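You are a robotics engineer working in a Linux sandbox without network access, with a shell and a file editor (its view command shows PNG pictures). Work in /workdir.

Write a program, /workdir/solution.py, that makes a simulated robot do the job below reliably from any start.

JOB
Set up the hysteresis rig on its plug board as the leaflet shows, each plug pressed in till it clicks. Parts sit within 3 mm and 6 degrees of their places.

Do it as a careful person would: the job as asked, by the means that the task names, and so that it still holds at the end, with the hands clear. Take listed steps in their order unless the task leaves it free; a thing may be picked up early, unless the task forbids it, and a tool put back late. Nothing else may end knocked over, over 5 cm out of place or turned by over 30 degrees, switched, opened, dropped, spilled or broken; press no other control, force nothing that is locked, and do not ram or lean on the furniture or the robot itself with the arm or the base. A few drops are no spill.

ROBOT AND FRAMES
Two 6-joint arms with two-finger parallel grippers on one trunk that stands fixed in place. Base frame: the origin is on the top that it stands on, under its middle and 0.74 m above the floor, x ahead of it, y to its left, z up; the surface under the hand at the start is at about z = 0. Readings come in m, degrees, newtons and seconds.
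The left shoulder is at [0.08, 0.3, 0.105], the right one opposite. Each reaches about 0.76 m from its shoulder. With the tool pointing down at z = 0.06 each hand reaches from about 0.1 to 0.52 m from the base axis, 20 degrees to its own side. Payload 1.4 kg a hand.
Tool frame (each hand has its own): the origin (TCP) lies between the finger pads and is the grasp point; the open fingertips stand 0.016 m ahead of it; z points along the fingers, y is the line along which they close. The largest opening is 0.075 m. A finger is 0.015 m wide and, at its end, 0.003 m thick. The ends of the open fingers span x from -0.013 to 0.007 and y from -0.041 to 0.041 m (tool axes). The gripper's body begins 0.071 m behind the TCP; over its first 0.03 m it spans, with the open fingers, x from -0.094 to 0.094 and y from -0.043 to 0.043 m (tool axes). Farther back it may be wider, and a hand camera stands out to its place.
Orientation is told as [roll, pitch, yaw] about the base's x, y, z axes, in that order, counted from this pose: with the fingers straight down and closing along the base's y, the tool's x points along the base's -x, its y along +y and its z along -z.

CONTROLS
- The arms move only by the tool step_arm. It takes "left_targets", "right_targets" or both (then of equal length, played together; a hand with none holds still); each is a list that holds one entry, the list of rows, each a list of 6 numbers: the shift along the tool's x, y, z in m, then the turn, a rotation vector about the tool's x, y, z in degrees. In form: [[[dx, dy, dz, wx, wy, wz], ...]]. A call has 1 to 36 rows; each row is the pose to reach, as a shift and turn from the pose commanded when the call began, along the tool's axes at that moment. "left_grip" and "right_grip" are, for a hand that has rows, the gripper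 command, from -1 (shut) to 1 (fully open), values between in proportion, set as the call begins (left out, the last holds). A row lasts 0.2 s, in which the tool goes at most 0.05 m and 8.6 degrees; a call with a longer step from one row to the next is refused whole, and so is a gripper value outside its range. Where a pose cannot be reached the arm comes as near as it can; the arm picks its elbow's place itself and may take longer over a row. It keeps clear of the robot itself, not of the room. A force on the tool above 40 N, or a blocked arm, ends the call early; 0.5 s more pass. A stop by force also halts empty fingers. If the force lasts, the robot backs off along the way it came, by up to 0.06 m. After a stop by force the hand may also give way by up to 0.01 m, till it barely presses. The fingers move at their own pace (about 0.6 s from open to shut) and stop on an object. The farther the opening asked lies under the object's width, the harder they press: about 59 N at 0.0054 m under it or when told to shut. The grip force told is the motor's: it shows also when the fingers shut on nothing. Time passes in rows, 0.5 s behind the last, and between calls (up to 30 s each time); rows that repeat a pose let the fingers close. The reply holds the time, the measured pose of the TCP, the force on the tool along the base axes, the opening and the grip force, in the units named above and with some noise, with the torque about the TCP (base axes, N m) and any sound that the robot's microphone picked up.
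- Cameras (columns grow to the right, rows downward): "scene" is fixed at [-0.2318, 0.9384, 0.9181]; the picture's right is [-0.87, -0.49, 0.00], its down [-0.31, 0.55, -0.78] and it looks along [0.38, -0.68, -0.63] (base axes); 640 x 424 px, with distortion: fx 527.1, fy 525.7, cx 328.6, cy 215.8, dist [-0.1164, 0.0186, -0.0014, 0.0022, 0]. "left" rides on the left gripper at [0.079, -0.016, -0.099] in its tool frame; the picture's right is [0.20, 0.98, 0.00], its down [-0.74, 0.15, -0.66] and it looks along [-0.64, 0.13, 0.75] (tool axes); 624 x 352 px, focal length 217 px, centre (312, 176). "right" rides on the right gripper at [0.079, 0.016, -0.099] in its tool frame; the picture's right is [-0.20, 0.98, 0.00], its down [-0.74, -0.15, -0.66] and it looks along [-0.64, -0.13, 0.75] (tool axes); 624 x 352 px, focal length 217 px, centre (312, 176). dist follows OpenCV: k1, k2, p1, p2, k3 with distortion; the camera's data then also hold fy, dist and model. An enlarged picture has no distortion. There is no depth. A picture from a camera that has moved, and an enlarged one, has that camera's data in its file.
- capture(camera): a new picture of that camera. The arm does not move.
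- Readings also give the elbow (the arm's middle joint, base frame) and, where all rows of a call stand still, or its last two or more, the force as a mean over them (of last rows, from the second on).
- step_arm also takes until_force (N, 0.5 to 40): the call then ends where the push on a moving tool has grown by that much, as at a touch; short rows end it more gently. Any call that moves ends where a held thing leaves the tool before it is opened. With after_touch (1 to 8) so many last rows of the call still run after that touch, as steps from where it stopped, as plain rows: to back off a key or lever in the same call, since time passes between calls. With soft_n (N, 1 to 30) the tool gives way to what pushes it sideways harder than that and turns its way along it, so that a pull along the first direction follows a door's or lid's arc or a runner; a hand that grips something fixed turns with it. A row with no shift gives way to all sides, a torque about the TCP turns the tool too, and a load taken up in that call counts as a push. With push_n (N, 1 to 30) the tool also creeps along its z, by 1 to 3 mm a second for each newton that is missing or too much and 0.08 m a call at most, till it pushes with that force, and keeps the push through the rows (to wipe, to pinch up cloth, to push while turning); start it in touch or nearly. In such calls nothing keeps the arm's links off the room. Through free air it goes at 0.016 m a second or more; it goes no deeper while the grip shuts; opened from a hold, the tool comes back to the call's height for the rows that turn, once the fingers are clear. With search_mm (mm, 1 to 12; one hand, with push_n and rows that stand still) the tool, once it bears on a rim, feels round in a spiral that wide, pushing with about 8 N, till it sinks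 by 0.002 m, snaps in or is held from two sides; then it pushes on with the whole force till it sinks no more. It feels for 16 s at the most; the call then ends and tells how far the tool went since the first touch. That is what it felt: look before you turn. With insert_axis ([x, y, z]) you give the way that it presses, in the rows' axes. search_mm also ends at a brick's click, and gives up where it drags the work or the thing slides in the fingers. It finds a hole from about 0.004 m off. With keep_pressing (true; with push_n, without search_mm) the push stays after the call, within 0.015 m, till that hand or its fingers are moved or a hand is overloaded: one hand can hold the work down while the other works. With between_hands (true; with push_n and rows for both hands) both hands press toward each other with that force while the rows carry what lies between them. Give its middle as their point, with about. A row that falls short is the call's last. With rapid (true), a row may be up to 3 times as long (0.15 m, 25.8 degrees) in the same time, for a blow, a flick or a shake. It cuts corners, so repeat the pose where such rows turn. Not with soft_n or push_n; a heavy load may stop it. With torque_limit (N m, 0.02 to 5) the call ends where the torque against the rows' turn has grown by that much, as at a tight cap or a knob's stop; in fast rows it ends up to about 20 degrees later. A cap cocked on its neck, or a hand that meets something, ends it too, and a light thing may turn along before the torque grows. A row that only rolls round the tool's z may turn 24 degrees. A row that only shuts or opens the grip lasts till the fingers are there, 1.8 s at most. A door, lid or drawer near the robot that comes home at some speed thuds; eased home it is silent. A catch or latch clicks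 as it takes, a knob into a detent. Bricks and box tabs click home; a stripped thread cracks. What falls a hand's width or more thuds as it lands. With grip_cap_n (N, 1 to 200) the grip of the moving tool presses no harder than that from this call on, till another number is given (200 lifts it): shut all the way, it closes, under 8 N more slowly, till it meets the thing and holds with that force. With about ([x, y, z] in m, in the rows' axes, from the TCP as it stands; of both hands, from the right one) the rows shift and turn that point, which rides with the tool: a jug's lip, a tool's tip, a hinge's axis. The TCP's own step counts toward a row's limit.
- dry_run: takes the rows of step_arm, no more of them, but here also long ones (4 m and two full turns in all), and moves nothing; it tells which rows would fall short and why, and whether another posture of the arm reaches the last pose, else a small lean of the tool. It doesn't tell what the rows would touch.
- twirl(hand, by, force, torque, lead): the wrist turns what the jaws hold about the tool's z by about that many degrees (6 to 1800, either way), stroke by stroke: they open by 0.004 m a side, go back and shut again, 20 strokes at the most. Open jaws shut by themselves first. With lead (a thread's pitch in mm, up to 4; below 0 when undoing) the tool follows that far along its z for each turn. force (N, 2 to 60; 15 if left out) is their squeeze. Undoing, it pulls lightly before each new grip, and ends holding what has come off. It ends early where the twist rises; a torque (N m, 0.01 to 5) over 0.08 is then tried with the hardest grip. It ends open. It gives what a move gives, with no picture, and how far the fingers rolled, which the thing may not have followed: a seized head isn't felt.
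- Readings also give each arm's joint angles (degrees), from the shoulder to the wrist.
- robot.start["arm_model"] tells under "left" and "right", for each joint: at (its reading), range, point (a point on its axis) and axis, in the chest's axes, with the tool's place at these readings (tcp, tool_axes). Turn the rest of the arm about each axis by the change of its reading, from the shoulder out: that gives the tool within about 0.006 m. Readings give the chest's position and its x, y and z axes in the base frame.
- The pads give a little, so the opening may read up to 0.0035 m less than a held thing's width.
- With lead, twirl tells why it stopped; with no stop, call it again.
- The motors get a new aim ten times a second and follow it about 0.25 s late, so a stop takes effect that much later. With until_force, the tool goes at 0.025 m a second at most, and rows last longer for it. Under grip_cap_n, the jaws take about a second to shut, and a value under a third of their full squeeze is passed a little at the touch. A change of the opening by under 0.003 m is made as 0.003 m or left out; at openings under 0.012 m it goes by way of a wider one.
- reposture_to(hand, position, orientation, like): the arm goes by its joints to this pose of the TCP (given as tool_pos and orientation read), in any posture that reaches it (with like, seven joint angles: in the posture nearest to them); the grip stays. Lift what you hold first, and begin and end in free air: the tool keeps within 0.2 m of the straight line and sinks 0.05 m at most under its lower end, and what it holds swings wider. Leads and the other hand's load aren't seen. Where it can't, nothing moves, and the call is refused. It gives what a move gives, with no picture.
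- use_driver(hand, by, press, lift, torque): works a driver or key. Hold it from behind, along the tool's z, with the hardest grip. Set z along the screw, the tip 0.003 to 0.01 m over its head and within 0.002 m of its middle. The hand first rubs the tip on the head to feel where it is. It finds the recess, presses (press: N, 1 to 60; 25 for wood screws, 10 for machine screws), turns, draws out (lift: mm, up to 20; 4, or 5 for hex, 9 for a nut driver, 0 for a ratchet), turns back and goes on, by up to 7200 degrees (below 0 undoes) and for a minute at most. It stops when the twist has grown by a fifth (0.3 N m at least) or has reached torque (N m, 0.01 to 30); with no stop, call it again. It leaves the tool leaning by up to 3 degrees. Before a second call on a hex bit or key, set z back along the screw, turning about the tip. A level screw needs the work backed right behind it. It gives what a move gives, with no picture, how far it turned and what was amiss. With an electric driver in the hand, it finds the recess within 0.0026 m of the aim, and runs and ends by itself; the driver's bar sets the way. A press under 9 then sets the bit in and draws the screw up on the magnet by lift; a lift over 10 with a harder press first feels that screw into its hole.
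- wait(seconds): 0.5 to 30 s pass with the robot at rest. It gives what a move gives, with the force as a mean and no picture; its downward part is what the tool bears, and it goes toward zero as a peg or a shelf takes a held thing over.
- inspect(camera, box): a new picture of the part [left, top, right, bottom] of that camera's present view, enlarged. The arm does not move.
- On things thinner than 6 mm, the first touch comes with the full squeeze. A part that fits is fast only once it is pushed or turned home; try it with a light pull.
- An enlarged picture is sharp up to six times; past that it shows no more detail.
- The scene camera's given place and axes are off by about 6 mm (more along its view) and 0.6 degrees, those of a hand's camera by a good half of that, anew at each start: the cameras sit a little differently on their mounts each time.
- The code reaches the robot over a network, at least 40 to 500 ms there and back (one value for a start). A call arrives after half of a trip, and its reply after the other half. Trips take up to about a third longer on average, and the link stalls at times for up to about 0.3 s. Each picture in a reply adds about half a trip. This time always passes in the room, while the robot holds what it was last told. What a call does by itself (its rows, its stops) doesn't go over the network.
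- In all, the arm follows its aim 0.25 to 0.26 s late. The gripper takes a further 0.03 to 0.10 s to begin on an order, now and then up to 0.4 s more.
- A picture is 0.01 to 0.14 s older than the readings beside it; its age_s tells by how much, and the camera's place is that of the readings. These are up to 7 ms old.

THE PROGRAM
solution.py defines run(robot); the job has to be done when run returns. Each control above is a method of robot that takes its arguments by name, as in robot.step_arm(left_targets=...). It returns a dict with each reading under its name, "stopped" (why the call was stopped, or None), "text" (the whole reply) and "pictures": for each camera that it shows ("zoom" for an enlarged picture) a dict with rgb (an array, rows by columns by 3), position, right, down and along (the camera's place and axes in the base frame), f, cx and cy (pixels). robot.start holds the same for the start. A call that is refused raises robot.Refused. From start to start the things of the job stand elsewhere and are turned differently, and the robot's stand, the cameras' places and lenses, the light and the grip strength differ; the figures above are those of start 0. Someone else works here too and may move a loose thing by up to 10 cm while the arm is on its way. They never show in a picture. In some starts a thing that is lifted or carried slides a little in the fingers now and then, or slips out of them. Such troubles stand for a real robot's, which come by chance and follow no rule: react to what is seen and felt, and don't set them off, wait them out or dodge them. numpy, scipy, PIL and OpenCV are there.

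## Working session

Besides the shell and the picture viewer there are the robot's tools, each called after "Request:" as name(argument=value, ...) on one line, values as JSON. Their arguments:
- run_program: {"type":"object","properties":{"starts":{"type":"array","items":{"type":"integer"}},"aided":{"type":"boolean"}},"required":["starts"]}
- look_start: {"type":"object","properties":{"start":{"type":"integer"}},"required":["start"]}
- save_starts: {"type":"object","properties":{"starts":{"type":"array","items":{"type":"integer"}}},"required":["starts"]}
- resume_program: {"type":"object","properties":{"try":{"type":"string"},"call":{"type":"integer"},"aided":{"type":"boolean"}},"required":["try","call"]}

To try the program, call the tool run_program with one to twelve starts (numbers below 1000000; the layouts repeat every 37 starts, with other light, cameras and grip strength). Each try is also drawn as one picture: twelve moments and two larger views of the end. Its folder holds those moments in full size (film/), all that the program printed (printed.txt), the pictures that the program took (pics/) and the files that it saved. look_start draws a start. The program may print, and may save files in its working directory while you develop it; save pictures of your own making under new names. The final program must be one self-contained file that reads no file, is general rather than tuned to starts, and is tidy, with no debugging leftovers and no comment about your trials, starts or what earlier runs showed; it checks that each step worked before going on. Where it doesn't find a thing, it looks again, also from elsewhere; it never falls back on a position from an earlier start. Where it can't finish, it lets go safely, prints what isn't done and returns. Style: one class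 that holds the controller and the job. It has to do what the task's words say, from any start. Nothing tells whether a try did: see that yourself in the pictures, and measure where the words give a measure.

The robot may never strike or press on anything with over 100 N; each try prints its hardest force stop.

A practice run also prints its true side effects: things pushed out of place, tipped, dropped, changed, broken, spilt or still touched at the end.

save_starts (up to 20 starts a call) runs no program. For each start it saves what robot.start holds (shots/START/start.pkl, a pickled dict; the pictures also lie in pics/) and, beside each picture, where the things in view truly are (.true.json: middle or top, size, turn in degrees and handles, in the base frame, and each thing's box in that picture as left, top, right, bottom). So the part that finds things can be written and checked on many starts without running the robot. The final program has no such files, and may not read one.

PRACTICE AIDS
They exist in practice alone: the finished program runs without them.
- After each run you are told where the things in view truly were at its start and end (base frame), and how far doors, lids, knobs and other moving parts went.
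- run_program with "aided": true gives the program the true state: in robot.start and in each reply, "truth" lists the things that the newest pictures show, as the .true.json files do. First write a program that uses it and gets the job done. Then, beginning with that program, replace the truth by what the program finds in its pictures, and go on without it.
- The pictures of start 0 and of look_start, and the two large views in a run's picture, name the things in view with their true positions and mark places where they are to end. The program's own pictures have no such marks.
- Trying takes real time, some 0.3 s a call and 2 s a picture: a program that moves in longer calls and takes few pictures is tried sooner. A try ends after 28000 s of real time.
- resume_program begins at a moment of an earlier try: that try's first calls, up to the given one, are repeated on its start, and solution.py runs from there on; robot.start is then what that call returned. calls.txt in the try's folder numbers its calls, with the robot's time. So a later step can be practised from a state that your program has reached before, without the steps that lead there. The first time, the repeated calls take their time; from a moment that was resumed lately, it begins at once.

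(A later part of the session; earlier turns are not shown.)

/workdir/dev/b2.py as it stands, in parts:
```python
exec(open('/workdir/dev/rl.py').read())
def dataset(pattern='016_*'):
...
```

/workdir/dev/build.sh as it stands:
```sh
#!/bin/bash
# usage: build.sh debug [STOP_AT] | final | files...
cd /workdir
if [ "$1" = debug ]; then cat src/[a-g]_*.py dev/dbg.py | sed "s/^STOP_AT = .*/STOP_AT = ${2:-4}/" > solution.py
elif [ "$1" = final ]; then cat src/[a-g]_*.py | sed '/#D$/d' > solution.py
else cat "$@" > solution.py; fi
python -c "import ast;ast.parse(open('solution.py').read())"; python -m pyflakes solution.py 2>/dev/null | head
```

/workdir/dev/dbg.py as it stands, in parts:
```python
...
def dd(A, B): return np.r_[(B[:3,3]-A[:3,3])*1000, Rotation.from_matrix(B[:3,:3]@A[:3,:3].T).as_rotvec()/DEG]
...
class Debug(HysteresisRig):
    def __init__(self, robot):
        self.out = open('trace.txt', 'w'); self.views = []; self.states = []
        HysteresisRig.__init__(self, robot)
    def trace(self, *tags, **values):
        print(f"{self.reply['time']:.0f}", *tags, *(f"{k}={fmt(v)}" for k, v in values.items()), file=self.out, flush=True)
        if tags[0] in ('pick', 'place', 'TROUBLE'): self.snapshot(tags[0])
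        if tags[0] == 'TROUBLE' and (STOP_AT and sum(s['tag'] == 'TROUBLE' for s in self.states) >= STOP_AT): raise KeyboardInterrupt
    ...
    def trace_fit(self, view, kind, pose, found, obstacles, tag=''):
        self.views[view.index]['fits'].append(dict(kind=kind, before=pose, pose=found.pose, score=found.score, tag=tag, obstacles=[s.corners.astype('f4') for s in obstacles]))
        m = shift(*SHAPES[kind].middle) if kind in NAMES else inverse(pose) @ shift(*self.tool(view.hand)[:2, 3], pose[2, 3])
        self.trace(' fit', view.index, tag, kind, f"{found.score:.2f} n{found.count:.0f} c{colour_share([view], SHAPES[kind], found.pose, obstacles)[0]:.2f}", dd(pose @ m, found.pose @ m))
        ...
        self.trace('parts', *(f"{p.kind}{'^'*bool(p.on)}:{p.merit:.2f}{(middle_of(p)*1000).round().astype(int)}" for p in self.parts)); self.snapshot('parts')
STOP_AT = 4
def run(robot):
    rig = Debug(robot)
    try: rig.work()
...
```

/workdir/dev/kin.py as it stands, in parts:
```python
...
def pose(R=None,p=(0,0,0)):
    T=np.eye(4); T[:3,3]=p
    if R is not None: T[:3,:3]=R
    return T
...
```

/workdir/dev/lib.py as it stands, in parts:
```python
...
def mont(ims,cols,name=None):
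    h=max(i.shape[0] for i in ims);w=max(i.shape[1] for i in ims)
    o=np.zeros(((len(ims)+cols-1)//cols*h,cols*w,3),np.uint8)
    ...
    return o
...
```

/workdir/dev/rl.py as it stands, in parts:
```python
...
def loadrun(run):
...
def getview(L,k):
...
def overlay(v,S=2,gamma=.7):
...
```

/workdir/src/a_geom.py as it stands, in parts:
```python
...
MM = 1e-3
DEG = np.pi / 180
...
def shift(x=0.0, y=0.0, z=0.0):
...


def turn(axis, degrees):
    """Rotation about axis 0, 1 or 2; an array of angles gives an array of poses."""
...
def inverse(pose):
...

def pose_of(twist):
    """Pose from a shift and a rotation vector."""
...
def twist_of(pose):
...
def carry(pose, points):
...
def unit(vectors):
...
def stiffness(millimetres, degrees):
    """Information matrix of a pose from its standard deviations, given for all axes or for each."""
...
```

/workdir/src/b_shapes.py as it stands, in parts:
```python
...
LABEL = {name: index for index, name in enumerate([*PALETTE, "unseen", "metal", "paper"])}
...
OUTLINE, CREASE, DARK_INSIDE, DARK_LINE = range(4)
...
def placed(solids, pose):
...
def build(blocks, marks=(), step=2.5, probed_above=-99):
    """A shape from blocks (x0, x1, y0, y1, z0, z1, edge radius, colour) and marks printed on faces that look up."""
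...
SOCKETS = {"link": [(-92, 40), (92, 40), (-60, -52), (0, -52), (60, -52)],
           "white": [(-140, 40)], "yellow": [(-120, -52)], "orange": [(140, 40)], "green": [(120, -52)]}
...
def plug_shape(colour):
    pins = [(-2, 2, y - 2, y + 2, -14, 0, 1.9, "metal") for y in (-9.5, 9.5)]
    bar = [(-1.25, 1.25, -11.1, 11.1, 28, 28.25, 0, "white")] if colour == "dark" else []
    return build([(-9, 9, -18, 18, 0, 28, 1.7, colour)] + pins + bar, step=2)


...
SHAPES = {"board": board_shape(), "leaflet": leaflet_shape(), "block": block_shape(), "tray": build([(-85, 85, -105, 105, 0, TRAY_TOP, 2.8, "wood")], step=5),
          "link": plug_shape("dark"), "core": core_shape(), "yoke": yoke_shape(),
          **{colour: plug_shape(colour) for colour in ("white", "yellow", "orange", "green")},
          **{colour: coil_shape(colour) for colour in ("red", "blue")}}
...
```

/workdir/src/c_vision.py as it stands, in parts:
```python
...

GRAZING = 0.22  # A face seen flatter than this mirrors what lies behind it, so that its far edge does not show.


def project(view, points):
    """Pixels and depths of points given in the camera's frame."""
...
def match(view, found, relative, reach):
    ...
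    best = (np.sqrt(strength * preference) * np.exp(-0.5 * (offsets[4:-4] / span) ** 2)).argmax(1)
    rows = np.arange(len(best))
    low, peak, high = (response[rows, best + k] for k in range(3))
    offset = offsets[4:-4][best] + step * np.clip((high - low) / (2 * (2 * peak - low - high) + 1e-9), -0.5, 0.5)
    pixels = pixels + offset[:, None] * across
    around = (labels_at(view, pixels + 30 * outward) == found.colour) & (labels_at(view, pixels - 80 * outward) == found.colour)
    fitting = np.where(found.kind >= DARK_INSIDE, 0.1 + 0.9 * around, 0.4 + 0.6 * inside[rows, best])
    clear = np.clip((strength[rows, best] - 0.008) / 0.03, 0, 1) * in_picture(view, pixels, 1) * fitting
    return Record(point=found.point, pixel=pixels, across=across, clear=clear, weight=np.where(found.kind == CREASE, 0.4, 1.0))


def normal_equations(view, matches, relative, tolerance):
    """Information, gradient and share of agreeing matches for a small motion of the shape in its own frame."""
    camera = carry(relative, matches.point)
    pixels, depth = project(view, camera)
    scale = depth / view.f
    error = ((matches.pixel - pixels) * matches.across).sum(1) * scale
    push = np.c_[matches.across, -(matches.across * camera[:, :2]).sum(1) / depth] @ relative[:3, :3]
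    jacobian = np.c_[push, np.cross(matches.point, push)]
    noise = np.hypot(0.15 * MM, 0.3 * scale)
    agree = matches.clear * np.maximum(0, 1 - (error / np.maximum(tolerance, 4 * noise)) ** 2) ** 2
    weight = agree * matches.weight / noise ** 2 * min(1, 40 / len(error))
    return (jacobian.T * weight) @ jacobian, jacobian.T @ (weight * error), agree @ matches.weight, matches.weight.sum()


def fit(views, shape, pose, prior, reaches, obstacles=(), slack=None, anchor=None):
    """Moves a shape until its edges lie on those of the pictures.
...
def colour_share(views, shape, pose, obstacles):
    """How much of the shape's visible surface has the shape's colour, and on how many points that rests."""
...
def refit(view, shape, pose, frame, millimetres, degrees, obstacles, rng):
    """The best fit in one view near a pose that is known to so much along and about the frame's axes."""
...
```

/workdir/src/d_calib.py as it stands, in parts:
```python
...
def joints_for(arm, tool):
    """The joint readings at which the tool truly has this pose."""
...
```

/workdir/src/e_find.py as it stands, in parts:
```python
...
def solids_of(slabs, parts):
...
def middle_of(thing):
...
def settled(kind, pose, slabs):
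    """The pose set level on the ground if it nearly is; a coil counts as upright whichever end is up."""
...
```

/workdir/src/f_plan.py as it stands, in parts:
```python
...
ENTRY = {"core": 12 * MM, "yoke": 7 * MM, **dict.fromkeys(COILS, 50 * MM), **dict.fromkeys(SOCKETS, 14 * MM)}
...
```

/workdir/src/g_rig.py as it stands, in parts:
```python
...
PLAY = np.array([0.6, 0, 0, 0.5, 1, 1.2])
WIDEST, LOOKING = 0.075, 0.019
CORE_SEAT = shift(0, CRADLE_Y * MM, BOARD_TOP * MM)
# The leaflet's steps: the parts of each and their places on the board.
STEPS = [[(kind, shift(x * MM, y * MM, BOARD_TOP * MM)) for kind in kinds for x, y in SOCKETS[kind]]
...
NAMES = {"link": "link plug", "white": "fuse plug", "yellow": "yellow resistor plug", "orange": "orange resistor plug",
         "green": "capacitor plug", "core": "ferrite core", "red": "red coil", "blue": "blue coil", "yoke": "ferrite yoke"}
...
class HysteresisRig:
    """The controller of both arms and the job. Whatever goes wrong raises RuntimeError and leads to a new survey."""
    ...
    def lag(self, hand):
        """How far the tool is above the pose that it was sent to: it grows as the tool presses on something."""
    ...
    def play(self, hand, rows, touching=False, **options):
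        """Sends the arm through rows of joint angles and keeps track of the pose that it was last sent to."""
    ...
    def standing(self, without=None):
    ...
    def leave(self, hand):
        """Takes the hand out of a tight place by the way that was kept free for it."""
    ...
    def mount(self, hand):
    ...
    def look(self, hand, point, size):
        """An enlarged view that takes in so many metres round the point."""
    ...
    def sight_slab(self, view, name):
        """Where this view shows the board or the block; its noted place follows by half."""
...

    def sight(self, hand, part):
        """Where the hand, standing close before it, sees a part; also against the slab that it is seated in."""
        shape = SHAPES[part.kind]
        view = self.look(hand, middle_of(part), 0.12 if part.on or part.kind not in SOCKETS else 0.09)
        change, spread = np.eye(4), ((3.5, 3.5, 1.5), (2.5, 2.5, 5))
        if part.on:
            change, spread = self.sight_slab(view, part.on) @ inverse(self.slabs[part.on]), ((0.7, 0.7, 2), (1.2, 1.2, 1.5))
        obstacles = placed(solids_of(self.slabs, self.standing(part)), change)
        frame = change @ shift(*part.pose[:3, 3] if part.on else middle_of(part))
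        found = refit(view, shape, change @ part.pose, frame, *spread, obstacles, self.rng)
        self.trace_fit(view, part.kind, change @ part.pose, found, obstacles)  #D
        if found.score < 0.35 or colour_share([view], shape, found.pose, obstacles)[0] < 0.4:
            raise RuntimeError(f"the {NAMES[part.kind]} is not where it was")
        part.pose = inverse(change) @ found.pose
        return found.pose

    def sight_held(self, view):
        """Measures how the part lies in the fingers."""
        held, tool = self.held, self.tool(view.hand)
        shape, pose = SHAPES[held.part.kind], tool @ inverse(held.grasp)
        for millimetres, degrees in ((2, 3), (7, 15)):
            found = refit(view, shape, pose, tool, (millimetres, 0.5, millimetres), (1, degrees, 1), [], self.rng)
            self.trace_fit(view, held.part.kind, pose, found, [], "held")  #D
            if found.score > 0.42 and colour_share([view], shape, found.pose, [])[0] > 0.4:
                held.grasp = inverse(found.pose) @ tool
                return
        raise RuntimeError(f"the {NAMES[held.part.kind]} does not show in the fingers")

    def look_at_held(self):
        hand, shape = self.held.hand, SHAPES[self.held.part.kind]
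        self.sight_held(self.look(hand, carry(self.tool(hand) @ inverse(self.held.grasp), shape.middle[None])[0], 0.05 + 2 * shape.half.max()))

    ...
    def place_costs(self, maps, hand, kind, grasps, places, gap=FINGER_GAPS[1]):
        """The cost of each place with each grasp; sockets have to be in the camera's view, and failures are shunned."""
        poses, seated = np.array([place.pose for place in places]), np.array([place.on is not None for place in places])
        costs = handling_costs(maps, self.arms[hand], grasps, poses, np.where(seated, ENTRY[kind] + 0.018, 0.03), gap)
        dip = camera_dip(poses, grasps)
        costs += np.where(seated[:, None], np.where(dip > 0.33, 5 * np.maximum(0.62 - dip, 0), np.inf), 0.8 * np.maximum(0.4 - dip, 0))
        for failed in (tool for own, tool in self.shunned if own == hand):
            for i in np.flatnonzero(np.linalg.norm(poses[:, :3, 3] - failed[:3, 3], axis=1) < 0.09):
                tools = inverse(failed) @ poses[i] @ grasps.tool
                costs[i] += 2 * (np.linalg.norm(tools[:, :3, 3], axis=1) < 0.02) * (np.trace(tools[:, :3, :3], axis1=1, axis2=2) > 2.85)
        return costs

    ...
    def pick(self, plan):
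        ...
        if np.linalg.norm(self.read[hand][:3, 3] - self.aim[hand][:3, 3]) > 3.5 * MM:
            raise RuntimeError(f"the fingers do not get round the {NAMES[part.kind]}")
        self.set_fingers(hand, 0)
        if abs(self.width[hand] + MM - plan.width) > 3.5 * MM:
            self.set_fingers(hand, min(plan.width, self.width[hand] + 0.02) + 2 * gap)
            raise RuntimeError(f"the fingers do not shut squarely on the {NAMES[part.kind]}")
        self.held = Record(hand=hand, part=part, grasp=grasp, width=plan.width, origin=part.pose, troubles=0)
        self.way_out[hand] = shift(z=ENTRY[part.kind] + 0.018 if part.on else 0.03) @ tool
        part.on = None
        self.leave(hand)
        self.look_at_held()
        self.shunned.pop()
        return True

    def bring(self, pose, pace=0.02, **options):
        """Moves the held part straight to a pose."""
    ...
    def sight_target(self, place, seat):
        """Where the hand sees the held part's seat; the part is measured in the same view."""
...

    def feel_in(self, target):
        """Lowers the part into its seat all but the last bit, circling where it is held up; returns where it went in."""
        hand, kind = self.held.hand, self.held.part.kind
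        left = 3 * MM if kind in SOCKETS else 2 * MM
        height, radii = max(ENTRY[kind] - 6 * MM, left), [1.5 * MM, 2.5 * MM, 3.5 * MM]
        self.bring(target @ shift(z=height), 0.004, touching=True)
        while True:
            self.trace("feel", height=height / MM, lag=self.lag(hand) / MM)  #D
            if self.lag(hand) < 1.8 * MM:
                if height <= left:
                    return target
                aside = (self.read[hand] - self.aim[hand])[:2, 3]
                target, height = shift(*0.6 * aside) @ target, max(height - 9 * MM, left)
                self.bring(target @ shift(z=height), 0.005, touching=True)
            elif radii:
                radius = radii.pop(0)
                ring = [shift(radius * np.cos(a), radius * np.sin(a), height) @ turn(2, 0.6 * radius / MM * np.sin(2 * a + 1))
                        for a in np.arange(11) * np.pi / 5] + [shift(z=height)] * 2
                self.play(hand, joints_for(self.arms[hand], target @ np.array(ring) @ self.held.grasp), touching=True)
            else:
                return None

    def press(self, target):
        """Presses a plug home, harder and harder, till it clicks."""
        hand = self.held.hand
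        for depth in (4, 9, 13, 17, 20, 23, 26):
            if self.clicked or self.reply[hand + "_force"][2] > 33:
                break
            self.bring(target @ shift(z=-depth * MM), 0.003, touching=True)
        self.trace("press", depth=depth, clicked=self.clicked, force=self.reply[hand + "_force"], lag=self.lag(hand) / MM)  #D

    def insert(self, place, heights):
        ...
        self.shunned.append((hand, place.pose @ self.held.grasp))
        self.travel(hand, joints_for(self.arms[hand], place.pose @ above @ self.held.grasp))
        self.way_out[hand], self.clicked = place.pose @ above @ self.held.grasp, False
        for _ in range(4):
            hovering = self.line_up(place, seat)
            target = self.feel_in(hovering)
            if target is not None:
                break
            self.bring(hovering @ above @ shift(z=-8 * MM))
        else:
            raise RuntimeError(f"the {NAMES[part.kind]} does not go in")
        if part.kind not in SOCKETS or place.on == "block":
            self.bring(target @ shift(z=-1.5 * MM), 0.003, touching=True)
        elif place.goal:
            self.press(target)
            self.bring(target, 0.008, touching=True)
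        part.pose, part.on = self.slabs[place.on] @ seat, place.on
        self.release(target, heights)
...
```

```bash
cd /workdir && python - <<'E'
def sub(p,a,b,n=1):
    s=open(p).read();assert s.count(a)>=1,(p,a);open(p,'w').write(s.replace(a,b))
sub('src/c_vision.py','''    return (jacobian.T * weight) @ jacobian, jacobian.T @ (weight * error), agree @ matches.weight, matches.weight.sum()
''','''    # Light and blur move all of a shape's edges in or out alike, so its size tells little about its distance.
    common = weight * matches.edge / np.sqrt(weight @ matches.edge + SWELLING ** -2)
    weighted = jacobian.T * weight - np.outer(common @ jacobian, common)
    return weighted @ jacobian, weighted @ error, agree @ matches.weight, matches.weight.sum()
''')
sub('src/c_vision.py','''weight=np.where(found.kind == CREASE, 0.4, 1.0))''','''edge=found.kind <= CREASE,
                  weight=np.where(found.kind == CREASE, 0.4, 1.0))''')
sub('src/c_vision.py','''so that its far edge does not show.
''','''so that its far edge does not show.
SWELLING = 0.15 * MM
''')
sub('src/b_shapes.py','''    bar = [(-1.25, 1.25, -11.1, 11.1, 28, 28.25, 0, "white")] if colour == "dark" else []
    return build([(-9, 9, -18, 18, 0, 28, 1.7, colour)] + pins + bar, step=2)''','''    bar = [(-1.15, 1.15, -10.8, 10.8, 27.8, 28.05, 0, "white")] if colour == "dark" else []
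    return build([(-8.87, 8.87, -17.9, 17.9, 0, 27.8, 2.3, colour)] + pins + bar, step=2)''')
E
cat > dev/b4.py <<'E'
__name__='x';exec(open('/workdir/dev/b2.py').read())
D=dataset();c=shift(z=.014)
for kind in SOCKETS:
    out=[];lat=[]
    for e in D:
        if e.kind!=kind: continue
        f=fit([e.v],SHAPES[kind],e.seat,stiffness(5,2),(2,1.2,1,1),e.solids)
        out.append(((f.pose@c)[:3,3]-(e.seat@c)[:3,3])@unit((e.seat@c)[:3,3]-e.v.pose[:3,3])*1000)
        f=fit([e.v],SHAPES[kind],e.seat,stiffness((2,2,.2),2),(2,1.2,1,1),e.solids);lat.append(twist_of(inverse(e.seat)@f.pose@shift(z=-.014))/(MM,MM,MM,DEG,DEG,DEG))
    out=np.array(out);print(kind,out.mean(),out.std(),out.round(1));print('  tips',np.mean(lat,0),np.std(lat,0))
# loose parts
R={}
for d in sorted(glob.glob('/workdir/runs/016_*')):
    L=loadrun(os.path.basename(d))
    for k,e in enumerate(L['views']):
        fs=e['fits']
        if len(fs)==1 and fs[0]['kind'] in SHAPES and fs[0]['kind']!='block' and fs[0]['score']>.5 and abs(fs[0]['before'][2,:3]).max()>.9999:
            v=getview(L,k);p=v.fits[0];sh=SHAPES[p['kind']];m=shift(*sh.middle)
            f=fit([v],sh,p['pose'],stiffness(5,3),(2,1.2,1,1),p['solids']);ray=unit((f.pose@m)[:3,3]-v.pose[:3,3])
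            R.setdefault(p['kind'] if p['kind'] not in SOCKETS else 'plug',[]).append(((f.pose@m)[2,3]-(p['before']@m)[2,3])/ray[2]*1000)
        if len(fs)==2: R.setdefault('slab z',[]).append((fs[0]['pose']@inverse(fs[0]['before'])@e['tool'])[2,3]*1000-e['tool'][2,3]*1000)
for k,r in R.items(): r=np.array(r);print(k,r.mean().round(2),r.std().round(2),r.round(1))
E
python dev/b4.py
```

```text
link 0.04756988737706732 1.4555994734373947 [ 0.4  0.8 -0.8 -0.5 -0.6 -0.3  0.5 -0.1  0.9 -0.8  0.2 -0.   6.5 -0.3 -0.5  0.9  0.2  0.3 -1.1 -0.4 -1.  -1.7 -0.   0.   1.2  0.8  0.8  0.   1.9  0.3  0.4  1.2 -2.1
  0.   0.7  1.   0.6 -0.9 -3.9 -1.4 -2.   0.4]
  tips [  0.28  -0.23 -13.98  -0.31  -0.34   0.1 ] [0.4  0.73 0.04 0.96 0.51 0.33]
white -0.5541099515413801 1.0171790909704874 [-0.8  0.4 -0.4 -0.3 -2.9  0.3 -1.1  0.4]
  tips [  0.34  -0.31 -13.95  -0.57  -0.17   0.08] [0.34 0.98 0.05 1.05 0.42 0.16]
yellow -0.5767300164711897 1.128099960285727 [ 1.1 -1.1 -2.2  0.   0.3 -1.6]
  tips [ -0.98  -0.21 -13.9   -0.51   1.6    0.9 ] [1.67 0.6  0.17 1.27 2.03 0.41]
orange -0.6332955351660386 3.8377478369636444 [ 1.2  5.2 -7.3 -2.4  1.  -1.4]
  tips [ -0.39   1.18 -13.87   1.67   0.49   0.27] [0.71 1.66 0.15 2.67 0.89 0.66]
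green -0.7305429612162863 1.0889988212449577 [-3.   0.1 -0.6  0.4 -0.7 -0.6]
  tips [ -0.06  -0.25 -13.96  -0.27  -0.08   0.24] [0.29 0.88 0.04 0.82 0.41 0.15]
slab z -0.0 0.64 [-0.3  0.4  0.  -1.   0.6  0.1 -0.1  0.2 -0.8  0.4 -0.1 -0.2 -0.5  0.4 -0.8  0.8  0.8  0.7 -0.6  1.4  0.5 -0.1  0.3  1.3 -1.   1.1 -0.2 -0.3  0.7 -0.4 -0.3 -1.7  0.6
 -0.6  0.  -0.4  1.6  0.3  0.4  0.2  0.8 -0.4  0.  -0.2  0.3 -0.8 -0.3 -1.1 -0.4 -0.4 -0.7  0.6 -1.1  0.2 -1.1 -0.2 -0.5  0.6 -0.5 -0.2 -1.   0.8  0.9  0.4  0.4  0.2
  0.7 -0.1  0.2  0.2 -0.1 -0.6  0.2]
core -1.13 1.52 [-3.5 -1.2 -0.1 -0.4  0.9 -0.1 -1.3 -0.4 -0.1 -4.1 -1.  -1.3 -4.1 -2.  -1.2 -3.9  2.  -0.3 -0.3 -1.5 -1.  -0.  -0.9]
yoke 0.61 8.95 [  0.3  -0.6  -0.2  -1.    0.2  -0.8  -4.2  -0.9  -0.6  20.3  -1.6  -0.8   1.   21.9  -0.9 -22.9   0.1   1.8]
blue -1.2 1.29 [-0.2 -1.8 -0.4 -1.5 -1.9 -1.4  0.5 -2.6  0.5 -4.  -1.6  0.1]
red 0.55 3.19 [ 1.1 -0.  -2.1 10.4 -0.2 -1.2  2.  -1.4 -0.4  0.9 -1.2 -1.3]
plug -1.53 3.23 [ 7.   0.2 -1.5 -5.8 -0.5 -1.1 -6.9 -5.2  1.2 -1.4 -2.6 -4.6  0.8 -6.7 -2.  -3.6 -1.2  2.2 -0.3 -5.   1.2  2.  -1.1]
```

```bash
cd /workdir && cat > dev/b5.py <<'E'
exec(open('/workdir/dev/rl.py').read())
ims=[]
for d in sorted(glob.glob('/workdir/runs/016_*')):
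    L=loadrun(os.path.basename(d))
    for k,e in enumerate(L['views']):
        fs=e['fits']
        if len(fs)==1 and fs[0]['kind'] in SHAPES and fs[0]['kind']!='block' and fs[0]['score']>.5 and abs(fs[0]['before'][2,:3]).max()>.9999:
            v=getview(L,k);p=v.fits[0];sh=SHAPES[p['kind']];m=shift(*sh.middle)
            f=fit([v],sh,p['pose'],stiffness(5,3),(2,1.2,1,1),p['solids']);ray=unit((f.pose@m)[:3,3]-v.pose[:3,3])
            b=((f.pose@m)[2,3]-(p['before']@m)[2,3])/ray[2]*1000
            if abs(b)>4.5:
                print(d[-12:],k,p['kind'],round(b,1),ray,dd(p['before']@m,p['pose']@m))
                im=overlay(v,2);c=project(v,carry(inverse(v.pose)@p['pose'],sh.middle[None]))[0][0].astype(int)*2
                im=np.pad(im,((300,300),(300,300),(0,0)))[c[1]+300-170:c[1]+300+170,c[0]+300-200:c[0]+300+200].copy();cv2.putText(im,f'{k} {b:.0f}',(5,20),0,.7,(0,0,255),2);ims.append(im)
mont(ims,3,'f')
E
python dev/b5.py
```

```text
/016_start12 74 orange 7.0 [ 0.93 -0.26 -0.26] [ 7.84 -0.8  -1.33  1.04  1.57  1.54]
/016_start12 77 yellow -5.8 [ 0.14  0.24 -0.96] [ 0.88 -2.88  1.88 -1.64  4.63  1.61]
/016_start14 76 link -6.9 [-0.07  0.13 -0.99] [ 1.    0.54 -1.52 -8.61  5.6   0.19]
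/016_start14 77 link -5.2 [-0.11 -0.01 -0.99] [ 0.65  0.59 -1.36 -4.45  7.34 -0.38]
s/016_start3 72 red 10.4 [ 0.99  0.04 -0.16] [ 3.33 -0.04 -1.47  0.11  1.86  2.17]
s/016_start5 67 yoke 20.3 [ 0.6  -0.78 -0.18] [ 0.62  1.46 -3.22  4.15  3.28 -0.02]
s/016_start6 74 orange -4.6 [ 0.79  0.08 -0.61] [ 3.24  0.54  0.37  0.83 -2.3   0.76]
s/016_start6 76 yellow -6.7 [ 0.26  0.01 -0.97] [-0.24  0.68  2.63  0.08  5.64 -1.21]
s/016_start6 82 yoke 21.9 [ 0.43  0.89 -0.18] [-2.38 -4.56 -0.06 -1.71  1.12  0.96]
s/016_start7 69 orange -5.0 [-0.11 -0.24 -0.96] [-0.12  1.59 -1.17  0.1   0.73  0.36]
s/016_start8 78 yoke -22.9 [ 0.9  -0.41 -0.14] [-5.23  3.78  3.06 -0.64  0.04  1.37]
```

View /workdir/viz/f.png

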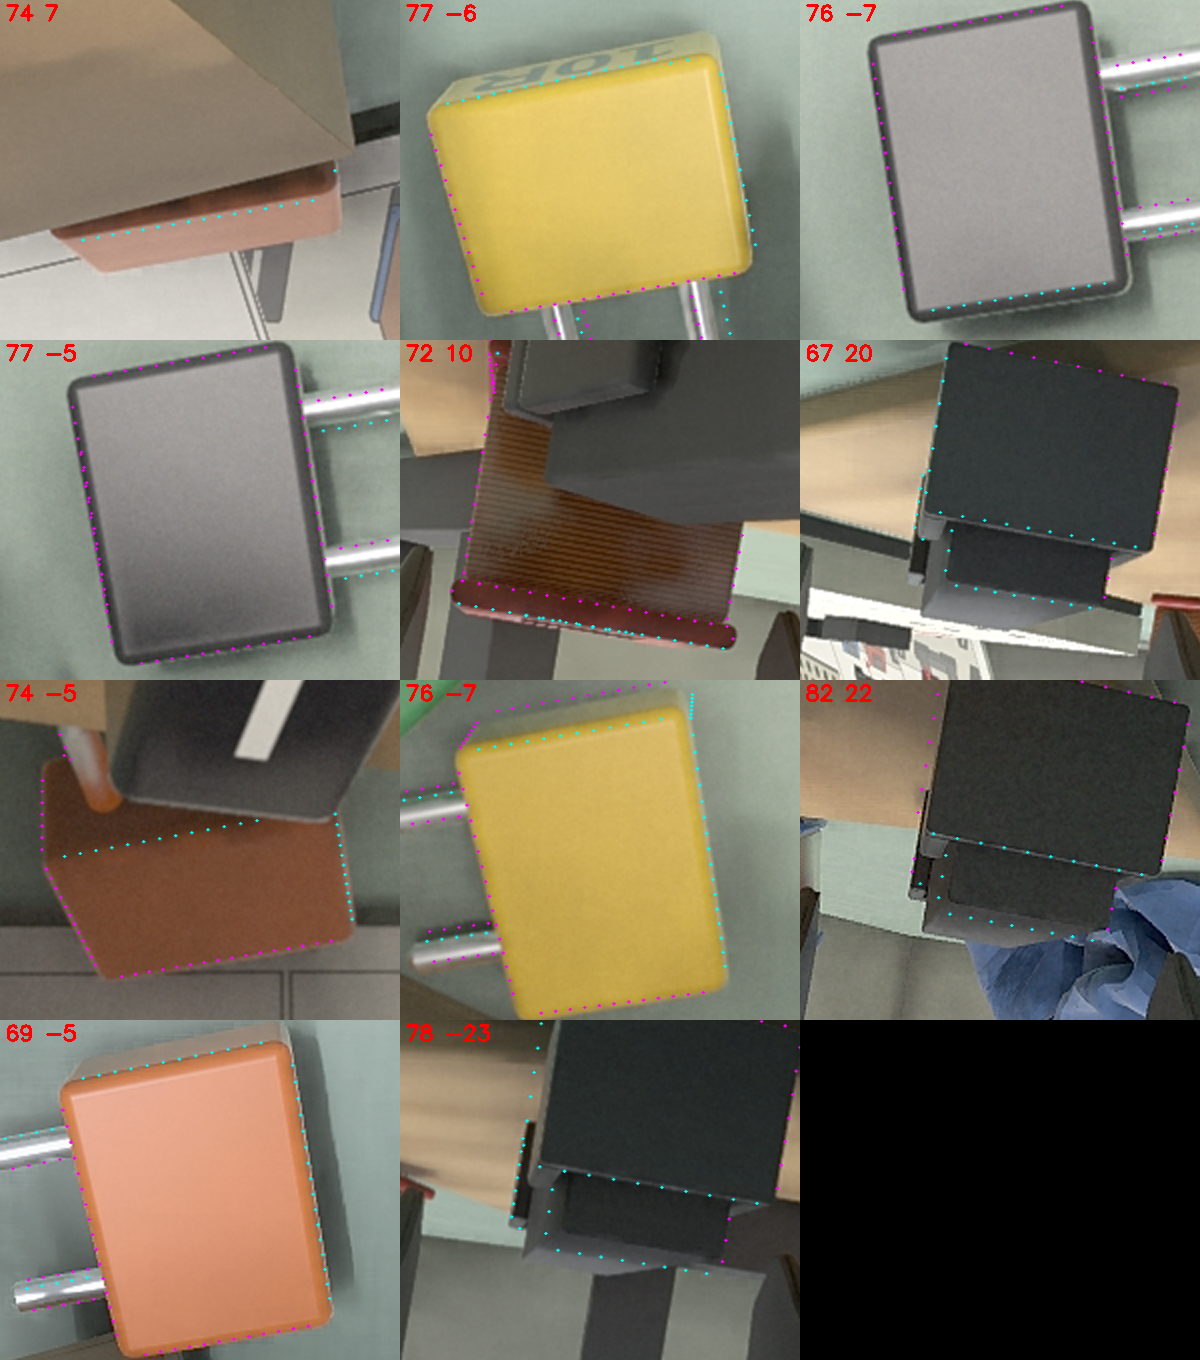

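```bash
cd /workdir && cat > dev/ed.py <<'E'
def sub(p,a,b):
    p='/workdir/'+p;s=open(p).read();assert s.count(a)==1,(p,s.count(a),a);open(p,'w').write(s.replace(a,b))
def method(name,new,p='src/g_rig.py',indent='    '):
    """replace a def (up to the next def / section line at the same indent)"""
    import re
    p='/workdir/'+p;s=open(p).read();m=re.search(rf'^{indent}def {name}\(.*?(?=^{indent}(def |@|# ----)|^(def |class |[A-Z_]+ = |# ----)|\Z)',s[:],re.S|re.M) if indent else None
    if not indent:
        i=s.index(f'\ndef {name}(')+1;m2=re.search(r'\n\n\n|\Z',s[i:]);s=s[:i]+new.strip('\n')+s[i+m2.start():]
    else: s=s[:m.start()]+new.strip('\n')+'\n\n'*bool(new.strip())+s[m.end():]
    open(p,'w').write(s)
E
python - <<'E'
exec(open('/workdir/dev/ed.py').read())
method('sight','''
    def sight(self, hand, part):
        """Where the hand, standing close before it, sees a part; how deep it lies follows from what bears it."""
        shape, level = SHAPES[part.kind], abs(part.pose[2, :3]).max() > 0.9999
        view = self.look(hand, middle_of(part), 0.12 if part.on or part.kind not in SOCKETS else 0.09)
        change, spread = np.eye(4), ((2.5, 2.5, 0.6), (0.3, 0.3, 4)) if level else ((2.5, 2.5, 1.5), (2, 2, 4))
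        if part.on:
            change = self.sight_slab(view, part.on) @ inverse(self.slabs[part.on])
            spread = (0.3, 0.3, 0.2 if part.on == "block" else 2), (0.3, 0.3, 1)
        obstacles = placed(solids_of(self.slabs, self.standing(part)), change)
        frame = change @ shift(*part.pose[:3, 3] if part.on else middle_of(part))
        found = refit(view, shape, change @ part.pose, frame, *spread, obstacles, self.rng)
        self.trace_fit(view, part.kind, change @ part.pose, found, obstacles)  #D
        if found.score < 0.35 or colour_share([view], shape, found.pose, obstacles)[0] < 0.25:
            raise RuntimeError(f"the {NAMES[part.kind]} is not where it was")
        part.pose = settled(part.kind, found.pose, self.slabs) if level and not part.on else inverse(change) @ found.pose
        return found.pose
''')
method('sight_held','''
    def sight_held(self, view):
        """Measures how the part lies in the fingers; its distance from the camera is kept unless it has slid."""
        held, tool = self.held, self.tool(view.hand)
        shape, pose = SHAPES[held.part.kind], tool @ inverse(held.grasp)
        x, _, z = carry(inverse(held.grasp), shape.middle[None])[0] - self.mount(view.hand)[:3, 3]
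        frame = tool @ turn(1, np.arctan2(x, z) / DEG)
        kept, slid = (refit(view, shape, pose, frame, *spread, [], self.rng)
                      for spread in (((1, 0.5, 0.25), (0.4, 0.4, 0.4)), ((5, 0.5, 3), (0.5, 10, 0.5))))
        found = slid if slid.score > kept.score + 0.1 else kept
        self.trace_fit(view, held.part.kind, pose, found, [], f"held({slid.score - kept.score:.2f})")  #D
        if found.score < 0.42 or colour_share([view], shape, found.pose, [])[0] < 0.25:
            raise RuntimeError(f"the {NAMES[held.part.kind]} does not show in the fingers")
        held.grasp = inverse(found.pose) @ tool
''')
sub('src/g_rig.py','''        part.on = None
        self.leave(hand)
''','''        offset = twist_of(inverse(grasp) @ inverse(self.sight(hand, part)) @ self.tool(hand))
        self.held.grasp, part.on = grasp @ pose_of(offset * (1, 1, 1, 0, 1, 0)), None
        self.leave(hand)
''')
method('feel_in','''
    def feel_in(self, target):
        """Lowers the part into its seat, circling where it is held up; returns where it went in, or None."""
        hand, kind = self.held.hand, self.held.part.kind
        first, last = max(ENTRY[kind] - 8 * MM, 0), 6 * MM if kind in SOCKETS else 0
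        for height in np.linspace(first, last, 1 + int(np.ceil((first - last) / 0.011 - 0.01))):
            self.bring(target @ shift(z=height), 0.005, touching=True)
            self.trace("feel", height=height / MM, lag=self.lag(hand) / MM)  #D
            for radius in (2.5 * MM, 4.5 * MM):
                if self.lag(hand) > BLOCKED:
                    ring = [shift(radius * np.cos(a), radius * np.sin(a), height + 0.4 * self.lag(hand)) @ turn(2, 2 * np.sin(2 * a + 1))
                            for a in np.arange(11) * np.pi / 5] + [shift(z=height)] * 2
                    self.play(hand, joints_for(self.arms[hand], target @ np.array(ring) @ self.held.grasp), touching=True)
                    self.trace("ring", height=height / MM, lag=self.lag(hand) / MM)  #D
            if self.lag(hand) > BLOCKED:
                return None
            target = shift(*0.6 * (self.read[hand] - self.aim[hand])[:2, 3]) @ target
        return target

    def learn_from_rim(self, place, seat):
        """A part that rests on its seat's rim is at a known height, which tells how far it is from the camera."""
        held, target = self.held, self.sight_target(place, seat)
        tool = self.tool(held.hand)
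        pose = tool @ inverse(held.grasp)
        ray = unit(pose[:3, 3] - (tool @ self.mount(held.hand))[:3, 3])
        error = ENTRY[held.part.kind] - (inverse(target) @ pose)[2, 3]
        self.trace("rim", error=error / MM, off=twist_of(inverse(target) @ pose) / (MM, MM, MM, DEG, DEG, DEG))  #D
        if abs(error) < 4 * MM:
            held.grasp = inverse(shift(*0.8 * error / ray[2] * ray) @ pose) @ tool
''')
sub('src/g_rig.py','''                break
            self.bring(hovering''','''                break
            self.learn_from_rim(place, seat)
            self.bring(hovering''')
sub('src/g_rig.py','''WIDEST, LOOKING = 0.075, 0.019
''','''WIDEST, LOOKING = 0.075, 0.019
BLOCKED = 3.3 * MM  # A lag beyond what the joints' friction makes.
''')
sub('src/g_rig.py','0.8 * np.maximum(0.4 - dip, 0))','2.5 * np.maximum(0.45 - dip, 0))')
sub('src/c_vision.py','weight=np.where(found.kind == CREASE, 0.4, 1.0))','weight=np.where((found.kind == CREASE) | (found.colour == LABEL["metal"]), 0.4, 1.0))')
E
cat >> dev/dbg.py <<'E'
E
python - <<'E'
exec(open('/workdir/dev/ed.py').read())
sub('dev/dbg.py',"        HysteresisRig.__init__(self, robot)\n","        HysteresisRig.__init__(self, robot); self.steps = self.steps[FIRST_STEP:]\n")
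sub('dev/dbg.py',"STOP_AT = 4\n","STOP_AT = 4\nFIRST_STEP = 0\n")
sub('dev/build.sh','''"s/^STOP_AT = .*/STOP_AT = ${2:-4}/"''','''"s/^STOP_AT = .*/STOP_AT = ${2:-4}/;s/^FIRST_STEP = .*/FIRST_STEP = ${3:-0}/"''')
E
cat > dev/tr.sh <<'E'
#!/bin/bash
# tr.sh RUN [grep -v pattern]: compact trace
grep -v "${2:-  move}" /workdir/runs/$1/trace.txt | cut -c1-${3:-170}
E
bash dev/build.sh debug 2 2
```

```text
(no output)
```

Request:
run_program(starts=[1,2,5,6])

```text
start 1: the program ran to its end; ended at 121 s after 92 calls; force stops 0; side effects: loop core is still touched; picture: runs/017_start1/film.png
truly, at the start (base frame, m): plug board middle [0.38, -0.094, 0.019], turned -86.0 degrees; ferrite core middle [0.446, 0.119, 0.043], turned 159.0 degrees; red coil middle [0.363, 0.267, 0.028], turned 80.0 degrees; blue coil middle [0.285, 0.288, 0.025], turned 87.0 degrees; ferrite yoke middle [0.245, 0.182, 0.019], turned 134.0 degrees; fuse plug middle [0.355, -0.442, 0.027], turned -90.0 degrees; yellow resistor plug middle [0.289, -0.39, 0.027], turned -90.0 degrees; orange resistor plug middle [0.352, -0.284, 0.009], turned -115.0 degrees; capacitor plug middle [0.42, -0.282, 0.009], turned -103.0 degrees; link plug middle [0.289, -0.338, 0.027], turned -90.0 degrees; link plug middle [0.289, -0.442, 0.027], turned -90.0 degrees; link plug middle [0.264, -0.517, 0.009], turned -75.0 degrees; link plug middle [0.421, -0.39, 0.027], turned -90.0 degrees; link plug middle [0.502, -0.325, 0.009], turned 4.0 degrees; plug block middle [0.355, -0.39, 0.01], turned -90.0 degrees; coil board middle [0.355, 0.19, 0.004], turned -90.0 degrees
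truly, at the end (base frame, m): plug board middle [0.38, -0.094, 0.019], turned -86.0 degrees; ferrite core middle [0.323, 0.394, 0.213], turned 125.0 degrees; red coil middle [0.363, 0.267, 0.028], turned 80.0 degrees; blue coil middle [0.285, 0.288, 0.025], turned 87.0 degrees; ferrite yoke middle [0.245, 0.182, 0.019], turned 134.0 degrees; fuse plug middle [0.355, -0.442, 0.027], turned -90.0 degrees; yellow resistor plug middle [0.289, -0.39, 0.027], turned -90.0 degrees; orange resistor plug middle [0.352, -0.284, 0.009], turned -115.0 degrees; capacitor plug middle [0.42, -0.282, 0.009], turned -103.0 degrees; link plug middle [0.289, -0.338, 0.027], turned -90.0 degrees; link plug middle [0.289, -0.442, 0.027], turned -90.0 degrees; link plug middle [0.264, -0.517, 0.009], turned -75.0 degrees; link plug middle [0.421, -0.39, 0.027], turned -90.0 degrees; link plug middle [0.502, -0.325, 0.009], turned 4.0 degrees; blue t-shirt middle [0.283, 0.474, 0.042], its own corners (two of the hem, then the upper outer ends) [[0.192, 0.464, 0.004], [0.297, 0.491, 0.002], [0.206, 0.344, 0.012], [0.218, 0.532, 0.001]], the middle of its top edge [0.397, 0.44, 0.005], 12% lying open; plug block middle [0.355, -0.39, 0.01], turned -90.0 degrees
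Looking again: the arm fell short
Looking again: the arm fell short
stopped for debugging
done 0 cpu 19

start 2: the program ran to its end; ended at 380 s after 281 calls; force stops 0; side effects: none; picture: runs/017_start2/film.png
truly, at the start (base frame, m): plug board middle [0.292, 0.064, 0.019], turned -92.0 degrees; ferrite core middle [0.253, 0.38, 0.043], turned 99.0 degrees; red coil middle [0.4, 0.422, 0.028], turned 142.0 degrees; blue coil middle [0.32, 0.341, 0.028], turned -61.0 degrees; ferrite yoke middle [0.188, 0.353, 0.019], turned 104.0 degrees; fuse plug middle [0.292, -0.353, 0.009], turned -56.0 degrees; yellow resistor plug middle [0.243, -0.238, 0.027], turned -89.0 degrees; orange resistor plug middle [0.374, -0.184, 0.027], turned -89.0 degrees; capacitor plug middle [0.413, -0.344, 0.009], turned 11.0 degrees; link plug middle [0.309, -0.186, 0.027], turned -89.0 degrees; link plug middle [0.185, -0.336, 0.009], turned -66.0 degrees; link plug middle [0.309, -0.237, 0.027], turned -89.0 degrees; link plug middle [0.221, -0.126, 0.009], turned -171.0 degrees; link plug middle [0.376, -0.288, 0.027], turned -89.0 degrees; plug block middle [0.309, -0.237, 0.01], turned -89.0 degrees; coil board middle [0.304, 0.354, 0.004], turned -87.0 degrees
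truly, at the end (base frame, m): plug board middle [0.292, 0.064, 0.019], turned -92.0 degrees; ferrite core middle [0.333, 0.063, 0.061], turned 88.0 degrees; red coil middle [0.334, 0.097, 0.066], turned 88.0 degrees; blue coil middle [0.332, 0.029, 0.066], turned -92.0 degrees; ferrite yoke middle [0.333, 0.063, 0.103], turned -92.0 degrees; fuse plug middle [0.292, -0.353, 0.009], turned -56.0 degrees; yellow resistor plug middle [0.243, -0.238, 0.027], turned -89.0 degrees; orange resistor plug middle [0.374, -0.184, 0.027], turned -89.0 degrees; capacitor plug middle [0.413, -0.344, 0.009], turned 11.0 degrees; link plug middle [0.309, -0.186, 0.027], turned -89.0 degrees; link plug middle [0.185, -0.336, 0.009], turned -66.0 degrees; link plug middle [0.309, -0.237, 0.027], turned -89.0 degrees; link plug middle [0.221, -0.126, 0.009], turned -171.0 degrees; link plug middle [0.376, -0.288, 0.027], turned -89.0 degrees; yellow lens cloth middle [0.23, -0.532, 0.022], its own corners [[0.196, -0.451, 0.001], [0.187, -0.524, 0.018], [0.246, -0.665, 0.001], [0.199, -0.548, 0.028]], 18% lying open; coil board middle [0.304, 0.354, 0.004], turned -87.0 degrees
Looking again: the arm fell short
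The hysteresis rig is set up.
done 4 cpu 48

start 5: the program ran to its end; ended at 178 s after 133 calls; force stops 0; side effects: loop core is still touched; picture: runs/017_start5/film.png
truly, at the start (base frame, m): plug board middle [0.364, 0.017, 0.019], turned -88.0 degrees; ferrite core middle [0.427, 0.338, 0.043], turned -150.0 degrees; red coil middle [0.423, 0.252, 0.028], turned 73.0 degrees; blue coil middle [0.348, 0.337, 0.028], turned -92.0 degrees; ferrite yoke middle [0.259, 0.323, 0.022], turned -57.0 degrees; fuse plug middle [0.355, -0.342, 0.027], turned -90.0 degrees; yellow resistor plug middle [0.289, -0.29, 0.027], turned -90.0 degrees; orange resistor plug middle [0.421, -0.238, 0.027], turned -90.0 degrees; capacitor plug middle [0.245, -0.188, 0.009], turned 176.0 degrees; link plug middle [0.23, -0.253, 0.009], turned 89.0 degrees; link plug middle [0.207, -0.369, 0.009], turned 115.0 degrees; link plug middle [0.355, -0.29, 0.027], turned -90.0 degrees; link plug middle [0.421, -0.29, 0.027], turned -90.0 degrees; link plug middle [0.303, -0.411, 0.009], turned -155.0 degrees; plug block middle [0.355, -0.29, 0.01], turned -90.0 degrees; coil board middle [0.342, 0.295, 0.004], turned -92.0 degrees
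truly, at the end (base frame, m): plug board middle [0.364, 0.017, 0.019], turned -88.0 degrees; ferrite core middle [0.301, 0.402, 0.257], turned 117.0 degrees; red coil middle [0.423, 0.252, 0.028], turned 73.0 degrees; blue coil middle [0.348, 0.337, 0.028], turned -92.0 degrees; ferrite yoke middle [0.259, 0.323, 0.022], turned -57.0 degrees; fuse plug middle [0.355, -0.342, 0.027], turned -90.0 degrees; yellow resistor plug middle [0.289, -0.29, 0.027], turned -90.0 degrees; orange resistor plug middle [0.421, -0.238, 0.027], turned -90.0 degrees; capacitor plug middle [0.245, -0.188, 0.009], turned 176.0 degrees; link plug middle [0.23, -0.253, 0.009], turned 89.0 degrees; link plug middle [0.207, -0.369, 0.009], turned 115.0 degrees; link plug middle [0.355, -0.29, 0.027], turned -90.0 degrees; link plug middle [0.421, -0.29, 0.027], turned -90.0 degrees; link plug middle [0.303, -0.411, 0.009], turned -155.0 degrees; yellow lens cloth middle [0.28, -0.582, 0.022], its own corners [[0.246, -0.501, 0.001], [0.237, -0.574, 0.018], [0.296, -0.715, 0.001], [0.249, -0.598, 0.028]], 18% lying open; plug block middle [0.355, -0.29, 0.01], turned -90.0 degrees
Looking again: the ferrite core does not go in
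Looking again: the arm fell short
stopped for debugging
done 0 cpu 24

start 6: the program ran to its end; ended at 243 s after 174 calls; force stops 0; side effects: none; picture: runs/017_start6/film.png
truly, at the start (base frame, m): plug board middle [0.375, 0.05, 0.019], turned -90.0 degrees; ferrite core middle [0.425, 0.362, 0.043], turned 157.0 degrees; red coil middle [0.33, 0.261, 0.028], turned 76.0 degrees; blue coil middle [0.399, 0.437, 0.026], turned 153.0 degrees; ferrite yoke middle [0.285, 0.369, 0.022], turned -121.0 degrees; fuse plug middle [0.344, -0.271, 0.027], turned -102.0 degrees; yellow resistor plug middle [0.235, -0.153, 0.009], turned -64.0 degrees; orange resistor plug middle [0.484, -0.235, 0.009], turned -69.0 degrees; capacitor plug middle [0.209, -0.185, 0.009], turned 140.0 degrees; link plug middle [0.416, -0.363, 0.009], turned -36.0 degrees; link plug middle [0.28, -0.257, 0.027], turned -102.0 degrees; link plug middle [0.355, -0.22, 0.027], turned -102.0 degrees; link plug middle [0.42, -0.234, 0.027], turned -102.0 degrees; link plug middle [0.409, -0.285, 0.027], turned -102.0 degrees; coil board middle [0.362, 0.343, 0.004], turned -93.0 degrees; plug block middle [0.355, -0.22, 0.01], turned -102.0 degrees
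truly, at the end (base frame, m): plug board middle [0.375, 0.05, 0.019], turned -90.0 degrees; ferrite core middle [0.415, 0.05, 0.061], turned 90.0 degrees; red coil middle [0.415, 0.084, 0.066], turned 90.0 degrees; blue coil middle [0.414, 0.016, 0.066], turned 90.0 degrees; ferrite yoke middle [0.414, 0.049, 0.103], turned 90.0 degrees; fuse plug middle [0.344, -0.271, 0.027], turned -102.0 degrees; yellow resistor plug middle [0.235, -0.153, 0.009], turned -64.0 degrees; orange resistor plug middle [0.484, -0.235, 0.009], turned -69.0 degrees; capacitor plug middle [0.209, -0.185, 0.009], turned 140.0 degrees; link plug middle [0.416, -0.363, 0.009], turned -36.0 degrees; link plug middle [0.28, -0.257, 0.027], turned -102.0 degrees; link plug middle [0.355, -0.22, 0.027], turned -102.0 degrees; link plug middle [0.42, -0.234, 0.027], turned -102.0 degrees; link plug middle [0.409, -0.285, 0.027], turned -102.0 degrees; yellow lens cloth middle [0.28, -0.532, 0.022], its own corners [[0.246, -0.451, 0.001], [0.237, -0.524, 0.018], [0.296, -0.665, 0.001], [0.249, -0.548, 0.028]], 18% lying open; blue t-shirt middle [0.287, 0.623, 0.044], its own corners (two of the hem, then the upper outer ends) [[0.193, 0.614, 0.003], [0.297, 0.641, 0.002], [0.206, 0.494, 0.012], [0.218, 0.682, 0.001]], the middle of its top edge [0.397, 0.59, 0.005], 12% lying open
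The hysteresis rig is set up.
done 4 cpu 32
```

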